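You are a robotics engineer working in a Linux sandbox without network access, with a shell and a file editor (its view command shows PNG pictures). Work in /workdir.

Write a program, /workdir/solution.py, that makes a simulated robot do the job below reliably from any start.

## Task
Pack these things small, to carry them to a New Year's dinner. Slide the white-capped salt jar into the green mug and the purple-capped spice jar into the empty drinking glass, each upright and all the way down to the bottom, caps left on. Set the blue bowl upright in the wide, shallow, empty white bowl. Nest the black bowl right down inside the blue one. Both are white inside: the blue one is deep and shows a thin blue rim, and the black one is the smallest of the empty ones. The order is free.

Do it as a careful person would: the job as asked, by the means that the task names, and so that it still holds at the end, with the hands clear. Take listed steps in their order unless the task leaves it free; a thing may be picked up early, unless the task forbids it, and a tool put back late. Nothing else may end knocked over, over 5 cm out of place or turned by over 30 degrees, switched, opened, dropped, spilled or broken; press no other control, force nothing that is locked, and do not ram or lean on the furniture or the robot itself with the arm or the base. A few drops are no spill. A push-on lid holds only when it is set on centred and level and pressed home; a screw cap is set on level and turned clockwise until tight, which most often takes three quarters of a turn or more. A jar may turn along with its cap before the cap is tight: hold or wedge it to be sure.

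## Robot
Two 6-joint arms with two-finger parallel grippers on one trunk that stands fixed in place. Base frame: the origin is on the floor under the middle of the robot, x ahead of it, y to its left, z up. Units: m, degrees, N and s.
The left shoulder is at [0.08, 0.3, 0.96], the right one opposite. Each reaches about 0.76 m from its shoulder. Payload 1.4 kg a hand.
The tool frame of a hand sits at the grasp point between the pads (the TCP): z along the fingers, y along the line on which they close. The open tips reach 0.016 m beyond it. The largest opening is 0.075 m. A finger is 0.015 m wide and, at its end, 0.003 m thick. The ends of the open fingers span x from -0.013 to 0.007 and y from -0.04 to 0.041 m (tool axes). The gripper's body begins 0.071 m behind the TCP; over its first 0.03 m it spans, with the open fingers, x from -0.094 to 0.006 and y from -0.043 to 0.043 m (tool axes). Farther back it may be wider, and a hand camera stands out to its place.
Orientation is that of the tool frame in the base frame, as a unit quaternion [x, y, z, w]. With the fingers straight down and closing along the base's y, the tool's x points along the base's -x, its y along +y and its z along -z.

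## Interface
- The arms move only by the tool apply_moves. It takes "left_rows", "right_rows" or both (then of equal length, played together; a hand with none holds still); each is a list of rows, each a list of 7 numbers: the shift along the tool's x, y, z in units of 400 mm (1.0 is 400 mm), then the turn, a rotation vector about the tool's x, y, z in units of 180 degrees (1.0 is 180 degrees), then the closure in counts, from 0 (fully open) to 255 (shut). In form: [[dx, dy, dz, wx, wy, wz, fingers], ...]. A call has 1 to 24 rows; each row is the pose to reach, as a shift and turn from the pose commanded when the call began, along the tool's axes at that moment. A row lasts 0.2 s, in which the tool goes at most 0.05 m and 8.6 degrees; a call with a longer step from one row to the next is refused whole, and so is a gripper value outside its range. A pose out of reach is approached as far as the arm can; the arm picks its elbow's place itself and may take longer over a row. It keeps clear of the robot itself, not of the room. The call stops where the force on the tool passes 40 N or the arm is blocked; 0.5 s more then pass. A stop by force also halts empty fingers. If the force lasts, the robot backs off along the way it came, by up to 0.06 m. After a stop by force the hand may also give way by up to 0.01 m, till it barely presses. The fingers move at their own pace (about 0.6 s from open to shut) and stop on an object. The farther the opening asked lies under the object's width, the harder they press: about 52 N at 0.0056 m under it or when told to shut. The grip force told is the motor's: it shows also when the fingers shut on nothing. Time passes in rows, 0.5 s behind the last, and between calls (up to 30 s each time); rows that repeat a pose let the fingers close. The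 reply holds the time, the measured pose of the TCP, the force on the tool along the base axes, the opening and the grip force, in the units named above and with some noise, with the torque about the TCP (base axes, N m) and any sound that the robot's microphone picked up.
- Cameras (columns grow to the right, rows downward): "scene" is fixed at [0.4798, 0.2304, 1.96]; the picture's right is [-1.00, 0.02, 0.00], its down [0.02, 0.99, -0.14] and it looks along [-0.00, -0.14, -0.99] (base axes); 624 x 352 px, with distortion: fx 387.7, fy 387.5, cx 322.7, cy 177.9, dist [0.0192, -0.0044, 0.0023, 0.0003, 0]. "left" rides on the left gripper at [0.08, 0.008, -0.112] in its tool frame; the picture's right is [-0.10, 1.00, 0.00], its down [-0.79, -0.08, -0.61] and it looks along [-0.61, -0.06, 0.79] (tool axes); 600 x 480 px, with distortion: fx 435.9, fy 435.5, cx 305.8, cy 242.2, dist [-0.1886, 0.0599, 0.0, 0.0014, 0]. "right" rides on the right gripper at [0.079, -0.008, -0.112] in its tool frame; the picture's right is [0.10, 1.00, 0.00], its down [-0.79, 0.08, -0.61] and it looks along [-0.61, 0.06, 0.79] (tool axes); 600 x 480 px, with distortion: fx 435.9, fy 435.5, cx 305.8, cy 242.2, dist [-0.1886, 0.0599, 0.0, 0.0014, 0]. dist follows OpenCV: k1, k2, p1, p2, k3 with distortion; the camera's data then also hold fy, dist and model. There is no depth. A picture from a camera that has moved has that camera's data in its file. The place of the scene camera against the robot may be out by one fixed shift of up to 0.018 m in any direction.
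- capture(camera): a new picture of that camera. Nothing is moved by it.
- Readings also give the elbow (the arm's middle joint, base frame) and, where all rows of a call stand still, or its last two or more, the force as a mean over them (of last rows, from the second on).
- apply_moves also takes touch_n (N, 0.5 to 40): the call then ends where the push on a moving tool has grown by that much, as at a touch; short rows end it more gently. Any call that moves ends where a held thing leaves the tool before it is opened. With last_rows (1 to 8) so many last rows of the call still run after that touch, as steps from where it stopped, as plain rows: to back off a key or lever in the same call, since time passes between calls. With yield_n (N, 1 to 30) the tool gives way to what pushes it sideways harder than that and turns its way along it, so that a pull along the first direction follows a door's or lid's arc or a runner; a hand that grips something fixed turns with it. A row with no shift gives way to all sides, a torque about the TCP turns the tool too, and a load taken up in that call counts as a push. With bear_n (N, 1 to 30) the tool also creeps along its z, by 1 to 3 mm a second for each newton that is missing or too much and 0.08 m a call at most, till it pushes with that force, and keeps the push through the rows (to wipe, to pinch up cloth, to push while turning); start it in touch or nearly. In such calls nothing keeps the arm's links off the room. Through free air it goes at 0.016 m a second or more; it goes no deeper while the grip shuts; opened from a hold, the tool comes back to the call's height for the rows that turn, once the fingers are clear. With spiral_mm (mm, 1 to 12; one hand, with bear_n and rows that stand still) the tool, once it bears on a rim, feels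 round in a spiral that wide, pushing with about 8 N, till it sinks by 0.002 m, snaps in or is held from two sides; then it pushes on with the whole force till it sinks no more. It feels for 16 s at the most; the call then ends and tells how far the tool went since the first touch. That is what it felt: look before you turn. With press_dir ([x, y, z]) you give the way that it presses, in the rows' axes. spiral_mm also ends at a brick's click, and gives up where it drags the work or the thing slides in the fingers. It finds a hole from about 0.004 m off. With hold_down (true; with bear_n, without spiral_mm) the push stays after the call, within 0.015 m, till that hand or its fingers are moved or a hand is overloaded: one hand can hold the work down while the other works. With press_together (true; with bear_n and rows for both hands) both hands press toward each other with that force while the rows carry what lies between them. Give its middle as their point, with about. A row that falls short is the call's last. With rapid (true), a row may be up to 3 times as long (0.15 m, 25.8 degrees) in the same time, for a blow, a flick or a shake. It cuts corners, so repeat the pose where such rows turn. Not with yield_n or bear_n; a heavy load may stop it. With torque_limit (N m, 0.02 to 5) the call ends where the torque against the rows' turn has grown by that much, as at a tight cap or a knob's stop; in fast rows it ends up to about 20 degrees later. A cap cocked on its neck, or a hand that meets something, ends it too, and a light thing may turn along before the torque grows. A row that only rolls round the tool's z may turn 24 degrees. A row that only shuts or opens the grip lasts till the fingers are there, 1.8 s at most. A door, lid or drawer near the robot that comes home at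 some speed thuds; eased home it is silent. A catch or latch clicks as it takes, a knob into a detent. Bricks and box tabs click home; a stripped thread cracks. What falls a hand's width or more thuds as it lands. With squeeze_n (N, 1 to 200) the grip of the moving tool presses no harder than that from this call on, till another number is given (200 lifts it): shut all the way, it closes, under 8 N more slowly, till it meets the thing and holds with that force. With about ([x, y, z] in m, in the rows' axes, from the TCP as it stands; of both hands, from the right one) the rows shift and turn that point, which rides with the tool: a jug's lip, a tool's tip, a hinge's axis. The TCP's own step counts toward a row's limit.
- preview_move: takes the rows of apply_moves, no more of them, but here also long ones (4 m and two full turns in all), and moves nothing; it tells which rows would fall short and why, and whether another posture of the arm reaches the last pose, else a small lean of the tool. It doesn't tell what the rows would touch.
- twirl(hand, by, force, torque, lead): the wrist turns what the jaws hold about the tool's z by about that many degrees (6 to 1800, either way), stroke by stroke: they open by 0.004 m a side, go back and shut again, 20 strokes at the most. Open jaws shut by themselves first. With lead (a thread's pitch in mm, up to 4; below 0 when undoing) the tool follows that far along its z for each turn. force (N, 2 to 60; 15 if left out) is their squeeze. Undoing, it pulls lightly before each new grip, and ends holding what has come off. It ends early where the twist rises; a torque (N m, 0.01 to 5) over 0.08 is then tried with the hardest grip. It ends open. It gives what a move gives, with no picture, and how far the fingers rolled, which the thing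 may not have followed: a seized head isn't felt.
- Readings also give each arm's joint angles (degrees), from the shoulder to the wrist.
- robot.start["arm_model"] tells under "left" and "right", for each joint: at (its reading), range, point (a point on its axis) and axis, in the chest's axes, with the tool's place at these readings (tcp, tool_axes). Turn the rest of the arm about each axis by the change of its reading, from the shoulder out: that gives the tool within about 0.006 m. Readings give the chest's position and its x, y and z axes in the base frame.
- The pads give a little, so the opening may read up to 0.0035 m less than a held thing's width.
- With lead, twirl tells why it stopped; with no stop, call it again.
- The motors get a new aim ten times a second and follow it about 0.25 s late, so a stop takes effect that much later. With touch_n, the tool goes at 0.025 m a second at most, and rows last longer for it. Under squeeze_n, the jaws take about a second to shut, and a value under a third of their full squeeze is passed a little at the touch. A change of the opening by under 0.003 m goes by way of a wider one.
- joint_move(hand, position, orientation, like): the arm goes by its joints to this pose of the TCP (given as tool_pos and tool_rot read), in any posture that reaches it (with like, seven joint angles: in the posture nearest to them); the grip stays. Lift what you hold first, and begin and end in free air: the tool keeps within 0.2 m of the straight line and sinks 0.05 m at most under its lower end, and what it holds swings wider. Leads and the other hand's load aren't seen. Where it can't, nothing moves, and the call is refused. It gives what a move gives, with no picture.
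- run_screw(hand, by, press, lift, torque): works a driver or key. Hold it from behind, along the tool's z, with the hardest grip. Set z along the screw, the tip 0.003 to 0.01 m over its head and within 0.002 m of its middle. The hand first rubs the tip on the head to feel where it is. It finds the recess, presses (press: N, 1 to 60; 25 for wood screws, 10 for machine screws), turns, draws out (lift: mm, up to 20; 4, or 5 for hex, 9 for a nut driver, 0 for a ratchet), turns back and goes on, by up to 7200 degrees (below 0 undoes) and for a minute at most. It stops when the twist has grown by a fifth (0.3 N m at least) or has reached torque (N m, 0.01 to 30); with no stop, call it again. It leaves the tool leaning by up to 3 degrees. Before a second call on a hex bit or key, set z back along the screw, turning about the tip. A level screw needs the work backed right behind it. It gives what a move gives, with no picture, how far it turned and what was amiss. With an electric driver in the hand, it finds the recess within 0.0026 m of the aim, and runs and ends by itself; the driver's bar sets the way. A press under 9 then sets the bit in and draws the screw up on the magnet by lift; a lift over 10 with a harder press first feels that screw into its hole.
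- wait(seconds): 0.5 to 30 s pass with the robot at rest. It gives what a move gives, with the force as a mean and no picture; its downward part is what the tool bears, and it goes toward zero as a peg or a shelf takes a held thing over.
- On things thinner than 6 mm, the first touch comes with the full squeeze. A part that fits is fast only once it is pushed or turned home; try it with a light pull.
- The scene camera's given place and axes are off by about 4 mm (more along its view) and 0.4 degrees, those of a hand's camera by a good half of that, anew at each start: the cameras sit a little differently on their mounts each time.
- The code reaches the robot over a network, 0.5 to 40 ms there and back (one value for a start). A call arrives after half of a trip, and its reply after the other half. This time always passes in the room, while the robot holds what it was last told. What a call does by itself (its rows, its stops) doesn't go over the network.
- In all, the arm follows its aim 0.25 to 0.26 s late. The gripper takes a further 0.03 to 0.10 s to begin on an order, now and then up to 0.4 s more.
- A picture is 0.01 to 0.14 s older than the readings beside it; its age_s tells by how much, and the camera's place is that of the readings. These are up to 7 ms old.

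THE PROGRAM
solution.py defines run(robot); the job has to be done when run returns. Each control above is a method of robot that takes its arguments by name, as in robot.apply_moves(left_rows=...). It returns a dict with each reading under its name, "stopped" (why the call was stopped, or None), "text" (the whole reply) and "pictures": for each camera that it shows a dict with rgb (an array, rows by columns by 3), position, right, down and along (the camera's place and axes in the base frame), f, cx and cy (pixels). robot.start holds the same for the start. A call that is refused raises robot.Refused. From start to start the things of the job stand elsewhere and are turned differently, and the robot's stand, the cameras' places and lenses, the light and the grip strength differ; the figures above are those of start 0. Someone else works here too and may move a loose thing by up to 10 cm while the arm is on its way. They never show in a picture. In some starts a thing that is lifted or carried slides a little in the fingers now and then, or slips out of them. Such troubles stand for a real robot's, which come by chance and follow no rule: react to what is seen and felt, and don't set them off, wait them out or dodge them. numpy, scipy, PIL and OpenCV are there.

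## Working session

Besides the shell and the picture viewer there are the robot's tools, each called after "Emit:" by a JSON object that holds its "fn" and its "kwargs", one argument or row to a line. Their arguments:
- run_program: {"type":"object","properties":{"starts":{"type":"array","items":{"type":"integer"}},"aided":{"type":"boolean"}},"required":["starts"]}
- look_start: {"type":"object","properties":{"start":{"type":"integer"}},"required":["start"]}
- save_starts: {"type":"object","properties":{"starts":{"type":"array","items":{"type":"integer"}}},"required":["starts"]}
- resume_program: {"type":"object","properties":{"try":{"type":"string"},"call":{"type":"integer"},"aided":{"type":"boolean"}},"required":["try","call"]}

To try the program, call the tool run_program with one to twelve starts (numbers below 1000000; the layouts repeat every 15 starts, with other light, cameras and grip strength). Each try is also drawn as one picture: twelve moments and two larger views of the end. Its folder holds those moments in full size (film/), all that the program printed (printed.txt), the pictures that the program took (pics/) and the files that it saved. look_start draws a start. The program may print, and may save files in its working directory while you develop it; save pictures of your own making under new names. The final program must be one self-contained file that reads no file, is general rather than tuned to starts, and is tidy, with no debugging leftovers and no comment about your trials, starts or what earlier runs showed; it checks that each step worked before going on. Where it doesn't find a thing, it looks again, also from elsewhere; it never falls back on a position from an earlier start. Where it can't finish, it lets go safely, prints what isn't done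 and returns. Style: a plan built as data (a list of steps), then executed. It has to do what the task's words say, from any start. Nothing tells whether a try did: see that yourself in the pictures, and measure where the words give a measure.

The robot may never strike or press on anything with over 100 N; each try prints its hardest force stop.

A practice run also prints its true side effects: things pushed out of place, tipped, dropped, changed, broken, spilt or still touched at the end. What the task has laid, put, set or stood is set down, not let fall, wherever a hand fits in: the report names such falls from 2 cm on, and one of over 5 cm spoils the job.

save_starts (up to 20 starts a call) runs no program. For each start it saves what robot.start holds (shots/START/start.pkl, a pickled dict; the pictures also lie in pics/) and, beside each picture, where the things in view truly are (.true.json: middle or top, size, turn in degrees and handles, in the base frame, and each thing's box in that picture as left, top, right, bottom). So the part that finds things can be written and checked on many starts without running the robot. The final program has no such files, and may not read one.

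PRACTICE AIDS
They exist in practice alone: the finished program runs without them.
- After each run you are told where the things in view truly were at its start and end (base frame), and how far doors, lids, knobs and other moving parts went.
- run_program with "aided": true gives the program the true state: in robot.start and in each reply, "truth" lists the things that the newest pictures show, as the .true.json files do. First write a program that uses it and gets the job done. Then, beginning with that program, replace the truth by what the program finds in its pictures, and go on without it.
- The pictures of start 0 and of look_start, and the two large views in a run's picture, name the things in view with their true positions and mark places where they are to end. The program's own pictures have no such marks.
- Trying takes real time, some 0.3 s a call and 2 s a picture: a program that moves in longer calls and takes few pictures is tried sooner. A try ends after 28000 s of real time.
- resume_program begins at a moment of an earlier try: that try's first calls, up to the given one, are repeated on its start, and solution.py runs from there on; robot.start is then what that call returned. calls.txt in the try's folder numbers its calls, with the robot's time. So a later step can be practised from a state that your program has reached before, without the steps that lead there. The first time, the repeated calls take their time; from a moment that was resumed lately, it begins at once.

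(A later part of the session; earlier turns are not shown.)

```bash
cd /workdir && cat src/p1_base.py src/p2_vision.py
```

```text
"""Packs two jars into a mug and a glass, and nests three bowls.

Every thing of the job is a solid of revolution. The program finds them by
their rims and outlines, calibrates both arms and the scene camera against
them, and then works through PLAN. Each step is planned against reach and
clearance, steered by fresh pictures, and checked before the next one begins.
Units are metres and radians, unless a name or docstring says degrees.
"""
from collections import namedtuple
from contextlib import contextmanager, suppress
from copy import copy
from functools import cached_property, lru_cache, partial
from operator import attrgetter, itemgetter

import cv2
import numpy as np
from scipy.linalg import block_diag
from scipy.spatial.transform import Rotation

COUNTER = 0.914
UP = np.array([0.0, 0.0, 1.0])
FULL_OPENING = 0.075


class Trouble(Exception):
    """A step can't go on as it was planned."""


# ---------------------------------------------------------------- geometry

def unit(v):
    return v / (np.linalg.norm(v, axis=-1, keepdims=True) + 1e-12)


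def dot(a, b):
    return (a * b).sum(-1)


def turn(rotvec):
    return Rotation.from_rotvec(rotvec).as_matrix()


def turn_between(r_from, r_to):
    """The rotation vector, in base axes, that takes r_from to r_to."""
    return Rotation.from_matrix(r_to @ np.swapaxes(r_from, -1, -2)).as_rotvec()


def turn_onto(a, b):
    """The shortest rotation that takes the direction a to b."""
    normal = np.cross(a, b)
    return turn(unit(normal) * np.arctan2(np.linalg.norm(normal, axis=-1), dot(a, b))[..., None])


def level(heading):
    """The level direction with this heading."""
    heading = np.asarray(heading, float)
    return np.stack([np.cos(heading), np.sin(heading), 0 * heading], -1)


def heading_of(v):
    return np.arctan2(v[..., 1], v[..., 0])


def flat(v):
    return v * [1, 1, 0]


def tool_axes(heading, pitch, roll=0.0):
    """Tool axes with the fingers pitched from straight down toward a heading."""
    angles = np.stack(np.broadcast_arrays(heading, np.pi - pitch, roll), -1)
    return Rotation.from_euler("ZYZ", angles).as_matrix()


def axes_of(*columns):
    u, _, vt = np.linalg.svd(np.array(columns, float).T)
    return u @ vt


def swing(point, origins, axes):
    """The twists at a point, as columns, of turns about axes (rows) through origins."""
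    return np.vstack([np.cross(axes, point - origins).T, np.transpose(axes)])


def slide(axes):
    """The twists, as columns, of shifts along axes (rows)."""
    return np.vstack([np.transpose(axes), np.zeros((3, len(axes)))])


class Pose(namedtuple("Pose", "p R")):
    """A place and its axes (columns of R), or a whole row of them."""

    def to_base(self, points):
        return self.p[..., None, :] + points @ np.swapaxes(self.R, -1, -2)

    def times(self, other):
        return Pose(self.p + (self.R @ other.p[..., None])[..., 0], self.R @ other.R)

    def inverse(self):
        return Pose(-self.p @ self.R, self.R.T)

    def shifted(self, shift):
        return Pose(self.p + shift, self.R)

    def twisted(self, twist):
        """Shifted by twist[:3] and turned on the spot by twist[3:]."""
        return Pose(self.p + twist[..., :3], turn(twist[..., 3:]) @ self.R)

    def turned_about(self, point, rotation):
        return Pose(point + rotation @ (self.p - point), rotation @ self.R)

    def twist_to(self, other):
        return np.concatenate([other.p - self.p, turn_between(self.R, other.R)], -1)

    def near(self, other, within):
        """Whether the other pose is within this distance, and turned by less than ten times as much."""
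        twist = self.twist_to(other)
        return np.linalg.norm(twist[:3]) < within and np.linalg.norm(twist[3:]) < 10 * within

    def at(self, index):
        return Pose(self.p[index], self.R[index])


def row_of(poses):
    """Joins single poses and rows of poses into one row."""
    return Pose(np.concatenate([np.reshape(pose.p, (-1, 3)) for pose in poses]),
                np.concatenate([np.reshape(pose.R, (-1, 3, 3)) for pose in poses]))


def straight(poses, step=0.012, angle=np.radians(4)):
    """A closely spaced row of poses along straight legs through the given ones."""
    legs = [poses[0]]
    for a, b in zip(poses, poses[1:]):
        twist = a.twist_to(b)
        count = int(max(np.linalg.norm(twist[:3]) / step, np.linalg.norm(twist[3:]) / angle)) + 1
        legs.append(a.twisted(np.linspace(0, 1, count + 1)[1:, None] * twist))
    return row_of(legs)


class Chain:
    """Closed-form kinematics of one arm, with its lengths taken from the arm model.

    The joints are heading, shoulder (from upright), elbow bend, wrist bend,
    side bend and roll.
    """

    def __init__(self, model, chest):
        point = np.array(model["point"]) + chest
        roll_axis = unit(np.array(model["axis"][6]))
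        crossing = point[6] + roll_axis * dot(point[5] - point[6], roll_axis)
        tool = Pose(np.array(model["tcp"]) + chest, axes_of(*model["tool_axes"]))
        self.base = np.r_[point[0, :2], point[1, 2]]
        self.offset = np.linalg.norm(point[1] - self.base)
        self.upper = np.linalg.norm(point[3] - point[1])
        self.fore = np.linalg.norm(point[4] - point[3])
        self.link = np.linalg.norm(crossing - point[4])
        self.crossing = (crossing - tool.p) @ tool.R
        real = [0, 1, 3, 4, 5, 6]
        span = np.radians(np.array(model["range"])[real] - np.array(model["at"])[real, None])
        self.limits = self.joints(tool)[0][:, None] + span
        self.limits[0] = np.radians([-120, 120])

    def joints(self, pose, bend=0.0):
        """The joint angles for a pose, and how far the arm could stretch beyond it.

        The elbow keeps at least this bend, even if the tool falls short for it.
        """
        crossing = pose.p + pose.R @ self.crossing
        heading = heading_of(crossing - self.base)
        out, left = level(heading), level(heading + np.pi / 2)
        z = pose.R[..., 2]
        side = np.arcsin(np.clip(dot(z, left), -1, 1))
        slope = np.arctan2(dot(z, out), z[..., 2]) % (2 * np.pi)
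        link = np.sin(slope)[..., None] * out + np.cos(slope)[..., None] * UP
        wrist = crossing - self.link * link - self.base
        ahead, above = dot(wrist, out) - self.offset, wrist[..., 2]
        stretch = np.hypot(ahead, above)
        cosine = (stretch**2 - self.upper**2 - self.fore**2) / (2 * self.upper * self.fore)
        elbow = np.arccos(np.clip(cosine, -1, np.cos(bend)))
        shoulder = np.arctan2(ahead, above) - np.arctan2(
            self.fore * np.sin(elbow), self.upper + self.fore * np.cos(elbow))
        x = np.cross(left, link)
        roll = np.arctan2(dot(pose.R[..., 0], np.cross(z, x)), dot(pose.R[..., 0], x))
        angles = np.stack([heading, shoulder, elbow, slope - shoulder - elbow, side, roll], -1)
        return angles, self.upper + self.fore - stretch

    def place(self, angles):
        """The tool's pose, and a point on each joint's axis with that axis."""
        out, left = level(angles[..., 0]), level(angles[..., 0] + np.pi / 2)
        slopes = np.cumsum(angles[..., 1:4], -1)
        points = [self.base + 0 * out, self.base + self.offset * out]
        for index, length in enumerate((self.upper, self.fore, self.link)):
            slope = slopes[..., index, None]
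            link = np.sin(slope) * out + np.cos(slope) * UP
            points.append(points[-1] + length * link)
        side, roll = angles[..., 4, None], angles[..., 5, None]
        z = np.cos(side) * link + np.sin(side) * left
        unrolled = np.cross(left, link)
        x = np.cos(roll) * unrolled + np.sin(roll) * np.cross(z, unrolled)
        R = np.stack([x, np.cross(z, x), z], -1)
        axes = np.stack([UP + 0 * out, left, left, left, -unrolled, z], -2)
        return Pose(points[-1] - R @ self.crossing, R), np.stack(points + points[-1:], -2), axes

    def spare(self, pose, offsets):
        """What is left of the reach and the joints' ranges, in metres; below 0 is out of reach."""
        angles, stretch = self.joints(pose)
        angles = angles - offsets
        room = np.minimum(angles - self.limits[:, 0], self.limits[:, 1] - angles)
        return np.minimum(stretch, 0.15 * room.min(-1))
# ------------------------------------------------------------------ things

# A cue is a colour mix that is higher on one side of an edge, or along a thin line.
Cue = namedtuple("Cue", "mix line strong")
WHITE = Cue((0.15, 0.15, 0.7), False, 0.08)
DARK = Cue((-0.33, -0.33, -0.33), False, 0.12)
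GREEN = Cue((-0.5, 1.0, -0.5), False, 0.06)
PURPLE = Cue((0.5, -1.0, 0.5), False, 0.05)
BLUE = Cue((-1.0, 0.0, 1.0), False, 0.08)
BRIGHT_LINE = Cue((0.5, 0.0, 0.5), True, 0.03)
DARK_LINE = Cue((-0.33, -0.33, -0.33), True, 0.03)

# A ring is a circle round a thing's axis. Its part is "rim" (all round, seen from above, with the
# cue inside), "far" (where it is the outline, likewise), "lip" (the near half, with the cue outside),
# "band" (on the near wall, with the cue above) or "hem" (likewise, with the cue below).
Ring = namedtuple("Ring", "cue radius height part")
# Flanks are the two side outlines of a cylinder.
Flanks = namedtuple("Flanks", "cue radius low high")
# The outline is a list of (radius, height). Floor is the height at which a thing rests inside, or
# None for a closed one. It is searched for by its mark, which has to reach score, and the brightness
# inside the mark, against that around it, has to lie in the range shade. Its edges serve for fits.
Shape = namedtuple("Shape", "label outline floor mark score shade edges")

WHITE_RIM = Ring(WHITE, .115, .044, "rim")
BLUE_RIM = Ring(WHITE, .094, .085, "rim")
BLACK_RIM = Ring(WHITE, .073, .068, "rim")
GLASS_RIM = Ring(DARK_LINE, .0388, .091, "rim")
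SALT_CAP = Ring(WHITE, .0264, .083, "far")
SPICE_CAP = Ring(PURPLE, .0188, .0885, "far")
PEPPER_CAP = Ring(DARK, .0188, .0885, "far")

SHAPES = {
    "white": Shape("white bowl", [(.055, 0), (.085, .036), (.115, .041), (.115, .045)], .009,
                   WHITE_RIM, .55, (.9, 2), [WHITE_RIM]),
    "blue": Shape("blue bowl", [(.034, 0), (.043, .01), (.074, .05), (.095, .085)], .018,
                  BLUE_RIM, .45, (.78, 2), [BLUE_RIM, Ring(BLUE, .0925, .0845, "lip")]),
    "black": Shape("black bowl", [(.034, 0), (.043, .01), (.063, .03), (.072, .05), (.075, .068)], .01,
                   BLACK_RIM, .43, (.85, 2), [BLACK_RIM, Ring(DARK, .073, .068, "lip")]),
    "mug": Shape("green mug", [(.0395, 0), (.0395, .095)], .007,
                 Ring(BRIGHT_LINE, .0375, .095, "rim"), .12, (.2, 1.5),
                 [Ring(WHITE, .0392, .095, "far"), Ring(GREEN, .0375, .0945, "lip"),
                  Flanks(GREEN, .039, .012, .09), Ring(GREEN, .038, .002, "band")]),
    "glass": Shape("drinking glass", [(.036, 0), (.04, .092)], .012, GLASS_RIM, .28, (.5, 1.18), [GLASS_RIM]),
    "salt": Shape("salt jar", [(.027, 0), (.027, .083)], None, SALT_CAP, .65, (1.0, 3),
                  [SALT_CAP, Ring(WHITE, .0264, .0667, "band"),
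                   Flanks(BLUE, .027, .024, .028), Ring(BLUE, .027, .0235, "band")]),
    "spice": Shape("spice jar", [(.02, 0), (.02, .089)], None, SPICE_CAP, .55, (.3, 1.0),
                   [SPICE_CAP, Flanks(PURPLE, .0194, .074, .087), Ring(PURPLE, .0195, .073, "band"),
                    Flanks(PURPLE, .02, .026, .052), Ring(PURPLE, .02, .024, "band")]),
    "pepper": Shape("pepper jar", [(.02, 0), (.02, .089)], None, PEPPER_CAP, .6, (0, .45), [PEPPER_CAP]),
    "handle": Shape("mug handle", [(.016, .02), (.016, .086)], None, None, None, None, []),
}

# Further edges that show when a jar lies on its side.
LYING_EDGES = {
    "salt": [Ring(WHITE, .0264, .083, "hem"), Flanks(WHITE, .0264, .069, .081), Ring(WHITE, .027, .053, "hem"),
             Flanks(BLUE, .027, .03, .05), Flanks(DARK, .026, .003, .018), Ring(DARK, .025, .002, "band")],
    "spice": [Ring(PURPLE, .0194, .089, "hem"), Ring(PURPLE, .02, .053, "hem"), Flanks(DARK, .019, .003, .018),
              Ring(DARK, .018, .002, "band")],
}

# Points on an edge, the edge's direction there, and the way to the side with the cue.
Samples = namedtuple("Samples", "cue points along inward")


class Thing:
    """A thing whose pose is at the middle of its foot, with z along its axis."""

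    def __init__(self, name, pose):
        self.name, self.shape, self.pose = name, SHAPES[name], pose
        self.radius, self.height = self.shape.outline[-1]
        self.is_jar = self.shape.floor is None

    @classmethod
    def standing(cls, name, foot):
        return cls(name, Pose(np.array(foot, float), np.eye(3)))

    @classmethod
    def lying(cls, name, spot, heading):
        """A jar on its side, with its middle over the spot and its cap toward the heading."""
        radius, height = SHAPES[name].outline[-1]
        return cls(name, Pose(spot + radius * UP - height / 2 * level(heading), turn_onto(UP, level(heading))))

    @property
    def foot(self):
        return self.pose.p

    @property
    def axis(self):
        return self.pose.R[:, 2]

    @property
    def top(self):
        return self.foot + self.height * self.axis

    @property
    def middle(self):
        return (self.foot + self.top) / 2

    @property
    def tilt(self):
        return np.arccos(np.clip(self.axis[2], -1, 1))

    @property
    def has_fallen(self):
        return self.tilt > np.radians(5)

    @property
    def lies(self):
        return self.is_jar and self.tilt > np.pi / 4

    def section(self, points):
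        """The points as (radius, height) about the thing's axis, and the wall's radius at each."""
        local = (points - self.foot) @ self.pose.R
        radii, heights = np.array(self.shape.outline).T
        wall = np.interp(local[..., 2], heights, radii, left=0, right=0)
        return np.stack([np.hypot(local[..., 0], local[..., 1]), local[..., 2]], -1), wall

    def distance(self, points, hollow=False):
        """How far points lie outside the thing, whose hollow counts as solid; or else from its wall."""
        spot, wall = self.section(points)
        outline = np.array(self.shape.outline)
        corners = np.vstack([[-1, outline[0, 1]], outline, [-1, outline[-1, 1]]])[:-1 if hollow else None]
        gap = np.inf
        for a, b in zip(corners, corners[1:]):
            share = np.clip((spot - a) @ (b - a) / dot(b - a, b - a), 0, 1)
            gap = np.minimum(gap, np.linalg.norm(spot - a - share[..., None] * (b - a), axis=-1))
        return gap if hollow else np.where(spot[..., 0] < wall, -gap, gap)

    def has_room_for(self, name):
        return not self.is_jar and self.radius > SHAPES[name].outline[-1][0] + 0.005

    def holds(self, other):
        """Whether the other thing's lowest point lies in this one's hollow."""
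        skin = other.pose.to_base(other.skin())
        lowest = (skin[np.argmin(skin[:, 2])] + other.middle) / 2 if other.tilt > 0.3 else other.foot + 0.002 * UP
        return self.has_room_for(other.name) and self.distance(lowest) < 0
< truncated lines 346-520 >
...= free.sum()
            found += (free & sharp & (np.abs(offsets) < 1.3)).sum()
        return Support(total, shown, found)


class Support(namedtuple("Support", "total shown found")):
    @property
    def confirms(self):
        return self.found >= max(12, 0.5 * self.shown)

    @property
    def worth(self):
        return self.found / (self.shown + 25)

    def beats(self, other):
        """Whether this is a thing's place rather than the other."""
        return self.found / max(self.total, 24) > max(0.5, other.found / max(other.shown, 1) + 0.2)

    @property
    def denies(self):
        return self.shown >= 16 and self.found < 0.22 * self.shown


def spread(*slack):
    """The covariance of parts that are each uncertain by so much."""
    return np.diag(np.square(slack))


STILL = spread(*[1e-5] * 6)
ON_COUNTER = spread(.02, .02, .0005, .002, .002, .001)


def fit(views, view_spread, things, thing_spreads, reaches):
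    """Moves views and things till the things' edges lie on those of the pictures.

    The spreads are the covariances of their twists: one for all views, and one for each thing.
    reaches gives the search width in pixels for each round.
    """
    starts = [thing.pose for thing in things]
    stiffness = np.linalg.inv(block_diag(view_spread, *thing_spreads))
    state = np.concatenate([view.guess.twist_to(view.pose) for view in views] + [np.zeros(6)] * len(things))
    for reach in reaches:
        slopes, offsets = edge_equations(views, things, reach)
        step = np.zeros(len(state))
        for _ in range(5):
            weights = 1 / (1 + ((offsets - slopes @ step) / (0.3 * reach))**2)**2
            step = np.linalg.solve(slopes.T @ (weights[:, None] * slopes) + stiffness,
                                   slopes.T @ (weights * offsets) - stiffness @ state)
        state += step
        twists = state.reshape(-1, 6)
        for view, twist in zip(views, twists):
            view.pose = view.guess.twisted(twist)
        for thing, start, twist in zip(things, starts, twists[len(views):]):
            thing.pose = start.twisted(twist)


def edge_equations(views, things, reach):
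    """One linear equation in the twists of views and things for each edge sample that is found."""
    count = len(views) + len(things)
    all_slopes, all_offsets = [np.zeros((0, 6 * count))], [np.zeros(0)]
    for v, view in enumerate(views):
        for t, thing in enumerate(things, len(views)):
            for edge in thing.samples(view):
                pixels, normals = view.edge_pixels(edge)
                offsets, found = view.edge_offsets(edge.cue, pixels, normals, reach)
                found &= view.shows(pixels)
                points, pixels, normals = edge.points[found], pixels[found], normals[found]
                nudged = view.project(points[:, None] + 1e-5 * np.eye(3))
                pull = dot(nudged - pixels[:, None], normals[:, None]) / 1e-5
                slopes = np.zeros((len(points), count, 6))
                slopes[:, v] = -np.hstack([pull, np.cross(points - view.pose.p, pull)])
                slopes[:, t] = np.hstack([pull, np.cross(points - thing.pose.p, pull)])
                all_slopes.append(slopes.reshape(len(points), 6 * count))
                all_offsets.append(offsets[found])
    return np.vstack(all_slopes), np.concatenate(all_offsets)


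def aim_roughly(view, things):
    """Turns a view whose axes may be several degrees out onto the things that it shows."""
    steps = np.arange(-75, 76, 3)
    shifts = np.stack(np.meshgrid(steps, steps), -1).reshape(-1, 2)
    options = []
    for roll in np.radians(np.arange(-6, 6.1, 2)):
        view.pose = Pose(view.guess.p, view.guess.R @ turn([0, 0, roll]))
        match = np.zeros(len(shifts))
        for edge in (edge for thing in things for edge in thing.samples(view)):
            pixels, normals = view.edge_pixels(edge)
            match += view.match(edge.cue, pixels[::2] + shifts[:, None], normals[::2], 2.2)
        right, down = shifts[match.argmax()] / view.focal
        options.append((match.max(), view.pose.R @ turn([down, -right, 0])))
    view.pose = Pose(view.guess.p, max(options, key=lambda option: option[0])[1])


def search(score, anchor, pose, slack, margin=0.03):
    """The best pose, with its score, among those that differ from pose by a twist of the anchor.

    The twist is in the anchor's axes and about as large as slack. score takes a row of poses and a
    length by which to blur the pictures, and gives up to 1 for each pose. A new pose has to beat
    the given one by margin.
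    """
    chance = np.random.default_rng(0)
    relative = anchor.inverse().times(pose)
    middle, cloud = np.zeros(6), np.eye(6)
    for blur in (0.003, 0.003, 0.002, 0.0015, 0.001, 0.0007, 0.0005):
        tries = chance.multivariate_normal(middle, cloud, 1500)
        twists = tries * slack
        poses = anchor.times(Pose(twists[:, :3], turn(twists[:, 3:]))).times(relative)
        order = np.argsort(0.004 * dot(tries, tries) - score(poses, blur))
        middle, cloud = tries[order[:8]].mean(0), 1.5 * np.cov(tries[order[:30]].T)
    before, after = score(row_of([pose, poses.at(order[0])]), 0.001)
    return (poses.at(order[0]), after) if after > before + margin else (pose, before)


def edge_score(views, thing):
    """A score for poses of the thing: how well its edges match the views."""
    edges = [(view, edge.cue, (edge.points - thing.foot) @ thing.pose.R, *view.edge_pixels(edge))
             for view in views for edge in thing.samples(view)]

    def score(poses, blur):
        total, count = np.zeros(len(poses.p)), 1
        for view, cue, points, pixels, normals in edges:
            shown = view.shows(pixels)
            count += shown.sum()
            total += view.match(cue, view.project(poses.to_base(points[shown])), normals[shown],
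                                view.blur_for(thing, blur))
        return total / count

    return score


def refine(views, thing):
    """Fits a thing, whose pose is only roughly known, to views that stay as they are."""
    slack = np.array([.005, .005, .004, .03, .03, .12] if thing.is_jar else [.006, .006, .007, .12, .12, .12])
    for view in views:
        view.guess = view.pose
    fit(views[:1], STILL, [thing], [spread(*slack * [2, 2, .2, .5, .5, 1])], (4, 3, 2))
    thing.pose = search(edge_score(views, thing), Pose(thing.middle, np.eye(3)), thing.pose, slack)[0]
    fit(views, block_diag(*[STILL] * len(views)), [thing], [spread(*slack)], (5, 3, 2))


def evidence(views, thing):
    """How much a scene view and a hand's view speak for a thing's pose."""
    above, close = (view.support(thing) for view in views)
    if close.denies or above.found + close.found < 40:
        return 0.0
    return sum(weight * (support.found - 0.45 * support.shown) for weight, support in ((2, above), (1, close)))


class Imprint:
    """The pattern on the near side of a jar's label, by which it is recognised in later views."""

    def __init__(self, view, jar):
        eye = (view.pose.p - jar.foot) @ jar.pose.R
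        around = jar.radius * level(heading_of(eye) + np.arcsin(np.linspace(-0.8, 0.8, 25)))
        points = (around + np.arange(0.025, 0.052, 0.0015)[:, None, None] * UP).reshape(-1, 3)
        self.view, self.jar, self.cue = view, copy(jar), jar.shape.edges[-1].cue
        self.points = points[view.shows(view.project(jar.pose.to_base(points)))]

    def pattern(self, view, poses, blur):
        pixels = view.project(poses.to_base(self.points))
        return sample(view.channel(self.cue, self.view.blur_for(self.jar, blur)), pixels), view.shows(pixels)

    def likeness(self, view, poses, blur):
        """The correlation with the pattern that the view shows, for each pose of the jar."""
        patterns, shown = self.pattern(view, poses, blur)
        pair = [patterns, self.pattern(self.view, self.jar.pose, blur)[0]]
        count = shown.sum(-1, keepdims=True) + 1
        pair = [unit((one - dot(one, shown)[..., None] / count) * shown) for one in pair]
        return dot(*pair)


# The part of the counter that is searched, as a grid.
CELL = 0.002
AREA = np.stack(np.meshgrid(np.arange(0.3, 0.92, CELL), np.arange(-0.7, 0.7, CELL), [COUNTER],
                            indexing="ij"), -1)[:, :, 0]


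def ring_places(view, name):
    """The feet on the counter at which a thing's top ring is seen, and how clearly."""
    shape = SHAPES[name]
    ring = shape.mark
    pixels = view.project(AREA + ring.height * UP)
    image, shown = sample(view.channel(ring.cue, 0.8), pixels), view.shows(pixels)
    width = max(1.5 * (view.pose.p[2] - COUNTER) / view.focal[0] / CELL, 1.5)

    def moved(layer, shift):
        matrix = np.float32([[1, 0, -shift[1]], [0, 1, -shift[0]]])
        return cv2.warpAffine(layer, matrix, layer.shape[::-1], borderMode=cv2.BORDER_REPLICATE)

    score = np.zeros(image.shape, np.float32)
    directions = level(np.arange(32) * np.pi / 16)
    for outward in directions:
        inside, outside = moved(image, -width * outward), moved(image, width * outward)
        along = width * np.cross(UP, outward)
        against = np.abs(moved(image, along) - moved(image, -along))
        if ring.cue.line:
            strength = np.maximum(image - np.maximum(inside, outside) - against / 4, 0) * shown
        else:
            strength = np.maximum(inside - outside - against, 0) * shown
        vote = strength / (strength + ring.cue.strong / 2) / len(directions)
        score += moved(vote, ring.radius / CELL * outward)
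    peaks = (score == cv2.dilate(score, np.ones((11, 11)))) & (score > shape.score)
    return AREA[peaks], score[peaks]


def attitudes(thing):
    """The ways in which a fallen thing may rest, with its middle over the origin."""
    for tilt in np.radians([0, 70, 90] if thing.is_jar else [0, 15, 28, 40, 52, 62]):
        count = max(int(28 * np.sin(tilt)), 1)
        for R in turn(tilt * level(np.arange(count) * 2 * np.pi / count)):
            lowest = (thing.skin() @ R[2]).min()
            yield Pose((COUNTER - lowest) * UP - flat(R[:, 2]) * thing.height / 2, R)


def fallen_things(view, name, near):
    """The likeliest poses, as things, in which a view from above shows a fallen thing near a point."""
    steps = np.arange(-0.18, 0.181, 0.004)
    shifts = np.stack(np.meshgrid(steps, steps, [0.0]), -1).reshape(-1, 3)
    bare = copy(view)
    bare.solids = []
    options = []
    for pose in attitudes(Thing.standing(name, near)):
        trial = Thing(name, pose.shifted(flat(near)))
        moves = (view.project(trial.top + shifts) - view.project(trial.top))[:, None]
        edges = list(trial.samples(bare))[:None if trial.is_jar else 1]
        match = 0
        for edge in edges:
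            pixels, normals = view.edge_pixels(edge)
            match += view.match(edge.cue, pixels + moves, normals, 1.2)
        match = match / (sum(len(edge.points) for edge in edges) + 1) - 2 * dot(shifts, shifts)
        options.append((match.max(), Thing(name, trial.pose.shifted(shifts[match.argmax()]))))
    chosen = []
    for _, trial in sorted(options, key=lambda option: -option[0]):
        if all(np.linalg.norm(trial.top - other.top) + np.linalg.norm(trial.foot - other.foot) > 0.04
               for other in chosen):
            chosen.append(trial)
    return chosen[:5]


def disc(thing, inner, outer, height):
    """Points between two radii about the thing's axis."""
    radii = np.linspace(inner, outer, 7)[:, None, None]
    return thing.pose.to_base((radii * level(np.arange(24) * np.pi / 12)).reshape(-1, 3) + height * UP)


def looks_right(view, thing):
    """Whether the thing's inside is as bright as it should be, unlike a filled one's, and a mug is green."""
    inside = -view.values(DARK, disc(thing, 0, 0.7 * thing.radius, 0.85 * thing.height))
    around = -view.values(DARK, disc(thing, 1.3 * thing.radius, 1.3 * thing.radius + 0.03, thing.height / 2))
    if np.isnan(inside).all() or np.isnan(around).all():
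        return False
    if thing.name == "mug":
        green = [view.values(GREEN, disc(thing, thing.radius, 0.072, height)) for height in (0.03, 0.075)]
        if np.sum(np.nan_to_num(green) > GREEN.strong) < 8:
            return False
    low, high = thing.shape.shade
    return low < np.nanmedian(inside) / np.nanpercentile(around, 60) < high


def sightings(view, name, others, near=None):
    """The likeliest places, as things, at which a thing stands free on the counter; those near a point count more."""
    feet, scores = ring_places(view, name)
    if near is not None:
        scores -= 0.1 * np.maximum(np.linalg.norm(flat(feet - near), axis=-1) / SHAPES[name].mark.radius - 6, 0)
    options = []
    for index in np.argsort(-scores):
        thing = Thing.standing(name, feet[index])
        outline = thing.pose.to_base(thing.skin())
        clear = all(other.distance(outline).min() > -0.012 and not other.holds(thing) for other in others)
        if clear and len(options) < 3 and looks_right(view, thing):
            fit([view], STILL, [thing], [ON_COUNTER], (4, 3, 2))
            options.append((scores[index] + view.support(thing).worth, thing))
    return [thing for _, thing in sorted(options, key=lambda option: -option[0])]


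def handle_of(view, mug):
    """The mug's handle, as an upright cylinder where most green stands out from the mug."""
    headings = np.radians(np.arange(0, 360, 6))
    spots = [Thing.standing("handle", mug.foot + 0.06 * level(heading)) for heading in headings]
    arch = [(0.05, 0.082), (0.06, 0.08), (0.068, 0.072), (0.073, 0.055), (0.066, 0.035)]
    points = np.array([mug.foot + out * level(headings) + up * UP for out, up in arch])
    beside = ~mug.hides(points.reshape(-1, 3), view.pose.p).reshape(points.shape[:2])
    behind = points + 0.02 * unit(points - view.pose.p)
    beside &= ~mug.hides(behind.reshape(-1, 3), 2 * mug.top - view.pose.p).reshape(points.shape[:2])
    green = np.nan_to_num(view.values(GREEN, points))
    return spots[np.argmax(np.where(beside, green, 0.3 * green).sum(0))]


def counter_edge(view, things):
    """How far ahead the counter begins: the nearest line across before which the colour changes."""
    feet = np.array([thing.foot for thing in things])
    ahead = np.arange(feet[:, 0].min() - 0.03, 0.2, -CELL)
    across = np.arange(feet[:, 1].min() - 0.1, feet[:, 1].max() + 0.05, 0.004)
    points = np.stack(np.meshgrid(ahead, across, [COUNTER], indexing="ij"), -1)[:, :, 0]
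    colours = np.stack([view.values(cue, points) / cue.strong for cue in (DARK, BLUE)], -1)
    for thing in things:
        colours[thing.hides(points.reshape(-1, 3), view.pose.p).reshape(points.shape[:2])] = np.nan
    change = np.nan_to_num(np.linalg.norm(colours[4:] - colours[:-4], axis=-1))
    strength = np.percentile(change, 60, axis=1)
    first = np.argmax(strength > min(0.5 * strength.max(), 0.6))
    return ahead[2 + first + np.argmax(strength[first:first + 4])]
```

```bash
cd /workdir && sed -n 135,315p src/p2_vision.py
```

```text
        skin = other.pose.to_base(other.skin())
        lowest = (skin[np.argmin(skin[:, 2])] + other.middle) / 2 if other.tilt > 0.3 else other.foot + 0.002 * UP
        return self.has_room_for(other.name) and self.distance(lowest) < 0

    def is_pierced_by(self, jar):
        """Whether a lying jar would reach through this thing's wall."""
        core = np.linspace(jar.foot, jar.top, 9)[1:-1]
        return jar.lies and self.distance(core, hollow=not self.is_jar).min() < jar.radius / 2

    def hides(self, points, eye):
        """Which of the points the thing hides from the eye."""
        steps = np.minimum(np.arange(0.002, 0.2, 0.006), np.linalg.norm(eye - points, axis=-1).min())
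        spot, wall = self.section(points[:, None] + steps[:, None] * unit(eye - points)[:, None])
        inside = spot[..., 0] < wall
        return inside.any(1) & (self.is_jar | (~inside & (wall > 0)).any(1))

    def skin(self):
        """Points on the outside, in the thing's own axes."""
        around = level(np.arange(16) * np.pi / 8)
        return np.vstack([radius * around + height * UP for radius, height in self.shape.outline])

    def samples(self, view):
        """The thing's edges as the view would show them."""
        eye = (view.pose.p - self.foot) @ self.pose.R
        per_metre = view.focal[0] / np.linalg.norm(eye - self.height * UP) / 2.5
        for edge in self.shape.edges + (LYING_EDGES[self.name] if self.lies else []):
            make = ring_samples if isinstance(edge, Ring) else flank_samples
            points, along, inward = make(edge, eye, per_metre)
            points = self.pose.to_base(points)
            seen = np.ones(len(points), bool)
            for other in view.solids:
                if other.name != self.name and seen.any():
                    seen &= ~other.hides(points, view.pose.p)
            yield Samples(edge.cue, points[seen], along[seen] @ self.pose.R.T, inward[seen] @ self.pose.R.T)


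def ring_samples(ring, eye, per_metre):
    count = int(np.clip(2 * np.pi * ring.radius * per_metre, 48, 150))
    outward = level(np.arange(count) * 2 * np.pi / count)
    points = ring.radius * outward + ring.height * UP
    to_eye = unit(eye - points)
    facing, above = dot(outward, to_eye), to_eye[:, 2]
    seen, inward = {
        "rim": (above > 0.04, -outward),
        "far": ((facing < 0.05) & (above > 0.05), -outward),
        "lip": (facing > 0.1, outward - UP),
        "band": (facing > 0.55, 0 * outward + UP),
        "hem": (facing > 0.55, 0 * outward - UP),
    }[ring.part]
    return points[seen], np.cross(UP, outward)[seen], inward[seen]


def flank_samples(flanks, eye, per_metre):
    away = np.hypot(*eye[:2])
    sideways = away / np.linalg.norm(eye - flanks.high * UP)
    count = int(np.clip((flanks.high - flanks.low) * per_metre * sideways, 3, 40)) if sideways > 0.55 else 0
    aside = np.arccos(min(flanks.radius / away, 1.0))
    outward = np.repeat(level(heading_of(eye) + np.array([aside, -aside])), count, 0)
    heights = np.tile(np.linspace(flanks.low, flanks.high, count), 2)
    return flanks.radius * outward + heights[:, None] * UP, UP + 0 * outward, -outward


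# ------------------------------------------------------------------ vision

def sample(image, pixels):
    """Interpolates a one-channel image at any array of pixel places."""
    places = pixels.reshape(-1, 2).astype(np.float32)
    padded = np.zeros((len(places) // 1024 + 1, 1024, 2), np.float32)
    padded.reshape(-1, 2)[:len(places)] = places
    values = cv2.remap(image, padded, None, cv2.INTER_LINEAR, borderMode=cv2.BORDER_REPLICATE)
    return values.ravel()[:len(places)].reshape(pixels.shape[:-1])


class View:
    """A picture with its camera's pose, which a fit may move away from guess.

    The picture's free part is what the robot doesn't cover; solids may hide edges in it.
    """

    def __init__(self, picture):
        self.rgb = np.asarray(picture["rgb"])
        self.focal = np.array([picture["f"], picture.get("fy", picture["f"])])
        self.centre = np.array([picture["cx"], picture["cy"]])
        self.dist = np.array(picture.get("dist", np.zeros(5)))
        self.pose = self.guess = Pose(np.array(picture["position"], float),
                                      axes_of(picture["right"], picture["down"], picture["along"]))
        self.free = np.zeros(self.rgb.shape[:2], np.float32)
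        self.free[3:-3, 3:-3] = 1
        self.solids = []

    def project(self, points):
        local = (points - self.pose.p) @ self.pose.R
        depth = np.maximum(local[..., 2], 1e-3)
        x, y = local[..., 0] / depth, local[..., 1] / depth
        r2 = np.minimum(x * x + y * y, 1.5)
        k1, k2, p1, p2, k3 = self.dist
        gain = 1 + r2 * (k1 + r2 * (k2 + r2 * k3))
        bent = np.stack([x * gain + 2 * p1 * x * y + p2 * (r2 + 2 * x * x),
                         y * gain + p1 * (r2 + 2 * y * y) + 2 * p2 * x * y], -1)
        return np.clip(bent * self.focal + self.centre, -3000, 3000)

    def hide(self, points, margin):
        """Leaves out the part of the picture that a convex solid covers, and margin pixels more."""
        if ((points - self.pose.p) @ self.pose.R[:, 2]).min() > 0:
            hull = cv2.convexHull(self.project(points).round().astype(np.int32))
            cv2.fillConvexPoly(self.free, hull, 0)
            cv2.polylines(self.free, [hull], True, 0, 2 * margin)

    def shows(self, pixels):
        return sample(self.free, pixels) > 0.99

    @cached_property
    def usual_colour(self):
        return np.percentile(self.rgb[self.free > 0][::7], 70, axis=0) + 1

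    @lru_cache(maxsize=12)
    def channel(self, cue, blur):
        """The cue's colour mix, blurred, with the picture's usual colour taken for white."""
        mixed = cv2.transform(np.float32(self.rgb), np.array([cue.mix]) / self.usual_colour)
        return cv2.GaussianBlur(mixed, (0, 0), blur)

    def values(self, cue, points):
        """The cue's channel at these points, and nan where the picture doesn't show them."""
        pixels = self.project(points)
        return np.where(self.shows(pixels), sample(self.channel(cue, 0.8), pixels), np.nan)

    def edge_pixels(self, edge):
        """Where an edge's samples lie in the picture, and its normals toward the cue."""
        pixels = self.project(edge.points)
        along = unit(self.project(edge.points + 1e-4 * edge.along) - pixels)
        normals = along[:, ::-1] * [1, -1]
        inward = self.project(edge.points + 1e-4 * edge.inward) - pixels
        return pixels, normals * np.sign(dot(normals, inward))[:, None]

    def response(self, cue, pixels, normals, blur):
        """How strongly the cue shows across given normals, and what speaks against it."""
        image = self.channel(cue, blur)
        across = normals * (2.0 if cue.line else 1.3) * blur
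        along = across[..., ::-1] * [1, -1]
        inside, outside = sample(image, pixels + across), sample(image, pixels - across)
        against = np.abs(sample(image, pixels + along) - sample(image, pixels - along)) / cue.strong
        if cue.line:
            return (sample(image, pixels) - np.maximum(inside, outside)) / cue.strong, against / 2
        return (inside - outside) / cue.strong, against

    def edge_offsets(self, cue, pixels, normals, reach):
        """For each pixel, how far along its normal the best edge lies, and whether there is one."""
        steps = np.arange(-reach - 0.5, reach + 0.6, 0.5)
        places = pixels[:, None] + steps[:, None] * normals[:, None]
        strength, against = self.response(cue, places, normals[:, None], 0.9)
        before, middle, after = strength[:, :-2], strength[:, 1:-1], strength[:, 2:]
        peak = (middle >= before) & (middle > after) & (middle > 0.3) & (middle > 1.5 * against[:, 1:-1])
        peak &= self.shows(places[:, 1:-1])
        merit = peak * np.sqrt(np.clip(middle, 0, 4)) * np.exp(-1.2 * (steps[1:-1] / reach)**2)
        best = np.arange(len(pixels)), merit.argmax(1)
        bend = np.minimum(before[best] - 2 * middle[best] + after[best], -1e-6)
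        nudge = np.clip(0.25 * (before[best] - after[best]) / bend, -0.5, 0.5)
        return steps[1:-1][best[1]] + nudge, merit[best] > 0

    def match(self, cue, pixels, normals, blur):
        """For each row of edge pixels, how well it matches the blurred picture."""
        strength, against = self.response(cue, pixels, normals, blur)
        strength = np.maximum(strength - against, 0) * self.shows(pixels)
        return (strength / (strength + 1)).sum(-1)

    def blur_for(self, thing, length):
        """A length at the thing, in whole pixels."""
        return max(round(length * self.focal[0] / np.linalg.norm(thing.top - self.pose.p)), 1)

    def support(self, thing):
        """How many edge samples the thing has, how many the picture should show, and how many it does."""
        total = shown = found = 0
        for edge in thing.samples(self):
            pixels, normals = self.edge_pixels(edge)
            offsets, sharp = self.edge_offsets(edge.cue, pixels, normals, 3)
            free = self.shows(pixels)
            total += len(free)
            shown += free.sum()
            found += (free & sharp & (np.abs(offsets) < 1.3)).sum()
        return Support(total, shown, found)
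```

```bash
cd /workdir && cat src/p3_hand.py
```

```text
# ------------------------------------------------------------------- hands

def along_lines(corners, spacing):
    """Evenly spaced rows between one corner and the next; the first three columns are places."""
    corners = np.array(corners, float)
    return np.vstack([np.linspace(a, b, int(np.linalg.norm(b[:3] - a[:3]) / spacing) + 2)
                      for a, b in zip(corners, corners[1:])])


# A finger's edges from tip to root, as (x, distance behind the pad's face, z) in tool axes.
FINGER_FRONT = [(.007, 0, .016), (.007, 0, -.06)]
FINGER_OUTSIDE = [(.007, .0024, .016), (.007, .007, -.011), (.007, .0237, -.052)]
FINGER_BACK = [(-.005, 0, .016), (-.05, .003, -.029), (-.08, .003, -.06)]

# The rest of a hand, as lines of balls (x, y, z, radius) in tool axes.
HAND_LINES = [
    [(.085, -.006, -.118, .015), (.085, .006, -.118, .015)],
    [(.07, 0, -.115, .008), (.01, 0, -.115, .008)],
    [(.004, -.045, -.073, .002), (.004, .045, -.073, .002), (-.092, .045, -.073, .002),
     (-.092, -.045, -.073, .002), (.004, -.045, -.073, .002), (.004, -.05, -.1, .002),
     (.004, .05, -.1, .002), (-.092, .05, -.1, .002), (-.092, -.05, -.1, .002)],
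    [(-.043, 0, -.12, .036), (-.043, 0, -.24, .04)],
]
LINK_RADIUS = 0.042
# How far friction lets each joint trail its command, to either side.
PLAY = np.radians([0.2, 0.5, 0.35, 0.35, 0.3, 0.2])
CUBE = np.array([(x, y, z) for x in (-1, 1) for y in (-1, 1) for z in (-1, 1)])

# How far the fingers reach down a cap or a bowl's wall, the range of openings that a good grip
# has, an opening that frees the thing, and one with which to take it out of a container.
Grasp = namedtuple("Grasp", "depth widths release narrow")
GRASPS = {
    "blue": Grasp(.029, (.0025, .02), .04, .06),
    "black": Grasp(.018, (.0015, .008), .013, .026),
    "salt": Grasp(.013, (.046, .058), .06, .07),
    "spice": Grasp(.015, (.032, .044), .046, .06),
}


def finger_edge(corners, opening, side):
    return np.array(corners) * [1, side, 1] + [0, side * opening / 2, 0]


def finger_points(opening, side, spacing):
    return np.vstack([along_lines(finger_edge(corners, opening, side), spacing)
                      for corners in (FINGER_FRONT, FINGER_OUTSIDE, FINGER_BACK)])


def both_fingers(opening, spacing):
    return np.vstack([finger_points(opening, side, spacing) for side in (1, -1)])


class Fingers:
    """The outline of a hand's own open fingers, in tool axes."""

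    pose = Pose(np.zeros(3), np.eye(3))

    def samples(self, view):
        for side in (1, -1):
            for corners, inward in ((FINGER_OUTSIDE, -side), (FINGER_BACK[:2], side)):
                line = finger_edge(corners, FULL_OPENING, side)
                for a, b in zip(line, line[1:]):
                    points = a + np.linspace(0.15, 0.85, 20)[:, None] * (b - a)
                    yield Samples(DARK, points, unit(b - a) + 0 * points, [0, inward, 0] + 0 * points)


def eased(count):
    """Shares of a way, one for each row, that begin and end gently."""
    steps = np.minimum(np.minimum(np.arange(count) + 1, count - np.arange(count)), 3)
    return np.cumsum(steps) / steps.sum()


class Hand:
    """One arm with its gripper and camera.

    Its poses are real ones. They differ from the readings by errors: six joint offsets, a shift
    of the arm's base, and a shift and a turn of the hand. The joints are soft: they trail their
    command by lead, through friction, and by sag, through load.
    """

    def __init__(self, robot, side):
        self.robot, self.side = robot, side
        self.outward = 1 if side == "left" else -1
        self.chain = Chain(robot.start["arm_model"][side], np.array(robot.start["chest position"]))
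        self.errors = np.zeros(15)
        self.note(robot.start)
        self.mount = self.reading.inverse().times(View(robot.start["pictures"][side]).pose)
        self.lead = self.sag = self.empty_sag = np.zeros(6)
        self.closure = 0
        # The held thing, its pose in tool axes, and the look of a jar when it was taken.
        self.held = self.grip = self.imprint = None
        # The poses by which the hand gets out of a narrow place.
        self.way_out = []

    def note(self, reply):
        self.reading = Pose(np.array(reply[self.side + "_tool_pos"]),
                            Rotation.from_quat(reply[self.side + "_tool_rot"]).as_matrix())
        self.opening = reply[self.side + "_grip_width"]

    def pose_at(self, angles):
        """The real pose at which the joints read these angles."""
        pose = self.chain.place(angles + self.errors[:6])[0]
        return pose.shifted(self.errors[6:9]).times(Pose(self.errors[9:12], turn(self.errors[12:])))

    def real(self, reading):
        return self.pose_at(self.chain.joints(reading)[0])

    def on_chain(self, pose):
        """A real pose without the errors of base and hand."""
        return pose.shifted(-self.errors[6:9]).times(Pose(self.errors[9:12], turn(self.errors[12:])).inverse())

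    def angles(self, pose, bend=0.0):
        """What the joints read at a real pose."""
        return self.chain.joints(self.on_chain(pose), bend)[0] - self.errors[:6]

    def path_by_joints(self, goal):
        start, end = self.angles(self.pose), self.angles(goal)
        return self.pose_at(np.linspace(start, end, int(np.abs(end - start).max() / 0.03) + 21))

    def spare(self, poses):
        """What is left of the arm's reach at these poses."""
        return self.chain.spare(self.on_chain(poses), self.errors[:6])

    def reaches(self, path):
        """Whether the arm can follow a close row of poses without a jump of its joints."""
        steps = np.diff(self.angles(path), axis=0)
        return np.abs(steps).max() < 0.6 and self.spare(path).min() > min(0, self.spare(self.pose) - 0.001)

    @property
    def pose(self):
        return self.real(self.reading)

    def error_slopes(self, reading):
        """How the camera's pose at this reading changes with each of the errors."""
        pose, points, axes = self.chain.place(self.chain.joints(reading)[0] + self.errors[:6])
        camera = pose.times(self.mount).p
        return np.hstack([swing(camera, points, axes), slide(np.eye(3)),
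                          slide(pose.R.T), swing(camera, pose.p, pose.R.T)])

    def bearing(self, point):
        return heading_of(point - self.chain.base)

    def drawn_back(self):
        """A pose a little above the present one and nearer to the shoulder."""
        return self.pose.shifted(0.035 * UP - 0.015 * level(self.bearing(self.pose.p)))

    def balls(self, poses):
        """Centres and radii of balls that stand for hand and forearm, without the fingers."""
        hand = np.vstack([along_lines(line, 0.03) for line in HAND_LINES])
        joints = self.chain.place(self.chain.joints(poses)[0])[1]
        forearm = [joints[..., 3, :] + share * (joints[..., 2, :] - joints[..., 3, :]) for share in (0, 0.25)]
        return (np.concatenate([poses.to_base(hand[:, :3]), np.stack(forearm, -2)], -2),
                np.r_[hand[:, 3], [LINK_RADIUS] * len(forearm)])

    def cover(self, view, own=False):
        """Leaves out of a view what this arm covers; own tells that it is the hand's own view."""
        pose = self.pose
        for side in (1, -1):
            view.hide(pose.to_base(finger_points(self.opening, side, 0.01)), 6 if own else 2)
        if own:
            view.free[int(0.76 * len(view.free)):] = 0
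            return
        lines = [along_lines(line, 1.0) for line in HAND_LINES]
        parts = [(pose.to_base(line[:, :3]), line[:, 3].max() + 0.004) for line in lines]
        _, joints, axes = self.chain.place(self.chain.joints(pose)[0])
        parts += [(joints[index:index + 2], LINK_RADIUS) for index in range(4)]
        parts.append((joints[4:5] + 0.055 * axes[4], 0.035))
        for centres, radius in parts:
            view.hide((centres[:, None] + radius * CUBE).reshape(-1, 3), 2)

    def play(self, rows, **options):
        """Sends rows of (shift, turn) in the tool's axes."""
        rows = [[*(row[:3] / 0.4), *(row[3:] / np.pi), self.closure] for row in rows]
        try:
            reply = self.robot.apply_moves(**{self.side + "_rows": rows}, **options)
        except self.robot.Refused as refusal:
            raise Trouble(f"the {self.side} arm's move was refused: {refusal}") from refusal
        self.note(reply)
        stop, thing = reply["stopped"], self.held
        if thing:
            thing.pose = self.pose.times(self.grip)
            if self.opening < GRASPS[thing.name].widths[0] or "left the tool" in str(stop):
                stop = f"the {thing.shape.label} has slipped out"
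                thing.pose, self.held = Pose(flat(thing.foot) + COUNTER * UP, np.eye(3)), None
                self.way_out = self.way_out or [self.drawn_back()]
        if stop:
            self.lead = self.sag = np.zeros(6)
            raise Trouble(f"{self.side} arm: {stop}")

    def commands(self, path, sag):
        """The poses to command for a path, along which the joints' sag changes to this one."""
        angles = self.angles(row_of([self.pose, path.at(slice(1, None))]))
        leads = [self.lead]
        for step in np.diff(angles, axis=0):
            leads.append(np.clip(leads[-1] + 4 * step, -PLAY, PLAY))
        return self.chain.place(angles + leads + np.linspace(self.sag, sag, len(angles)))[0]

    def follow(self, path, speed, unloading=False):
        """Goes along a close row of poses, which begins where the hand is, at about this speed.

        When unloading, the arm ceases on the way to bear its load.
        """
        if not self.reaches(path):
            raise Trouble(f"the {self.side} arm doesn't reach")
        sag = self.empty_sag if unloading else self.sag
        aims = self.commands(path, sag)
        twists = aims.at(slice(-1)).twist_to(aims.at(slice(1, None)))
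        rows = np.maximum(np.linalg.norm(twists[:, :3], axis=1) / 0.2 / speed,
                          np.linalg.norm(twists[:, 3:], axis=1) / np.radians(min(7.5, 1 + 35 * speed)))
        marks = np.r_[0, np.cumsum(rows + 1e-6)]
        calls = int(marks[-1] / 21) + 1
        start = aims.at(0)
        for part in range(calls):
            length = marks[-1] / calls
            places = np.interp(length * (part + eased(int(length) + 3)), marks, np.arange(len(marks)))
            index = np.minimum(places.astype(int), len(twists) - 1)
            poses = aims.at(index).twisted((places - index)[:, None] * twists[index])
            shifts = start.twist_to(poses)
            self.play(np.hstack([shifts[:, :3] @ start.R, shifts[:, 3:] @ start.R]))
            start = poses.at(-1)
        trail = self.chain.joints(start)[0] - self.chain.joints(self.reading)[0]
        self.lead = np.clip(trail - sag, -PLAY, PLAY)
        self.sag = trail - self.lead

    def through(self, *poses, speed=0.06, unloading=False):
        self.follow(straight([self.pose, *poses]), speed, unloading)

    def settle(self, goal, within=0.0025):
        """Goes to a goal in free air, and corrects for the soft joints."""
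        for _ in range(3):
            if not self.pose.near(goal, within):
                self.through(goal)

    def set_down(self, goal):
        """Lowers what the hand holds onto a support, and takes the strain out of the arm."""
        self.through(goal.shifted(-0.005 * UP), speed=0.025, unloading=True)
        self.through(self.pose, speed=0.025, unloading=True)

    def back_out(self):
        """Leaves a narrow place by the way it came."""
        poses, self.way_out = self.way_out, []
        if poses:
            self.through(*poses, speed=0.05)
            self.settle(poses[-1], 0.006)

    def set_opening(self, opening, **options):
        self.closure = float(np.clip(255 * (1 - opening / FULL_OPENING), 0, 255))
        self.play(np.zeros((2, 6)), **options)
```

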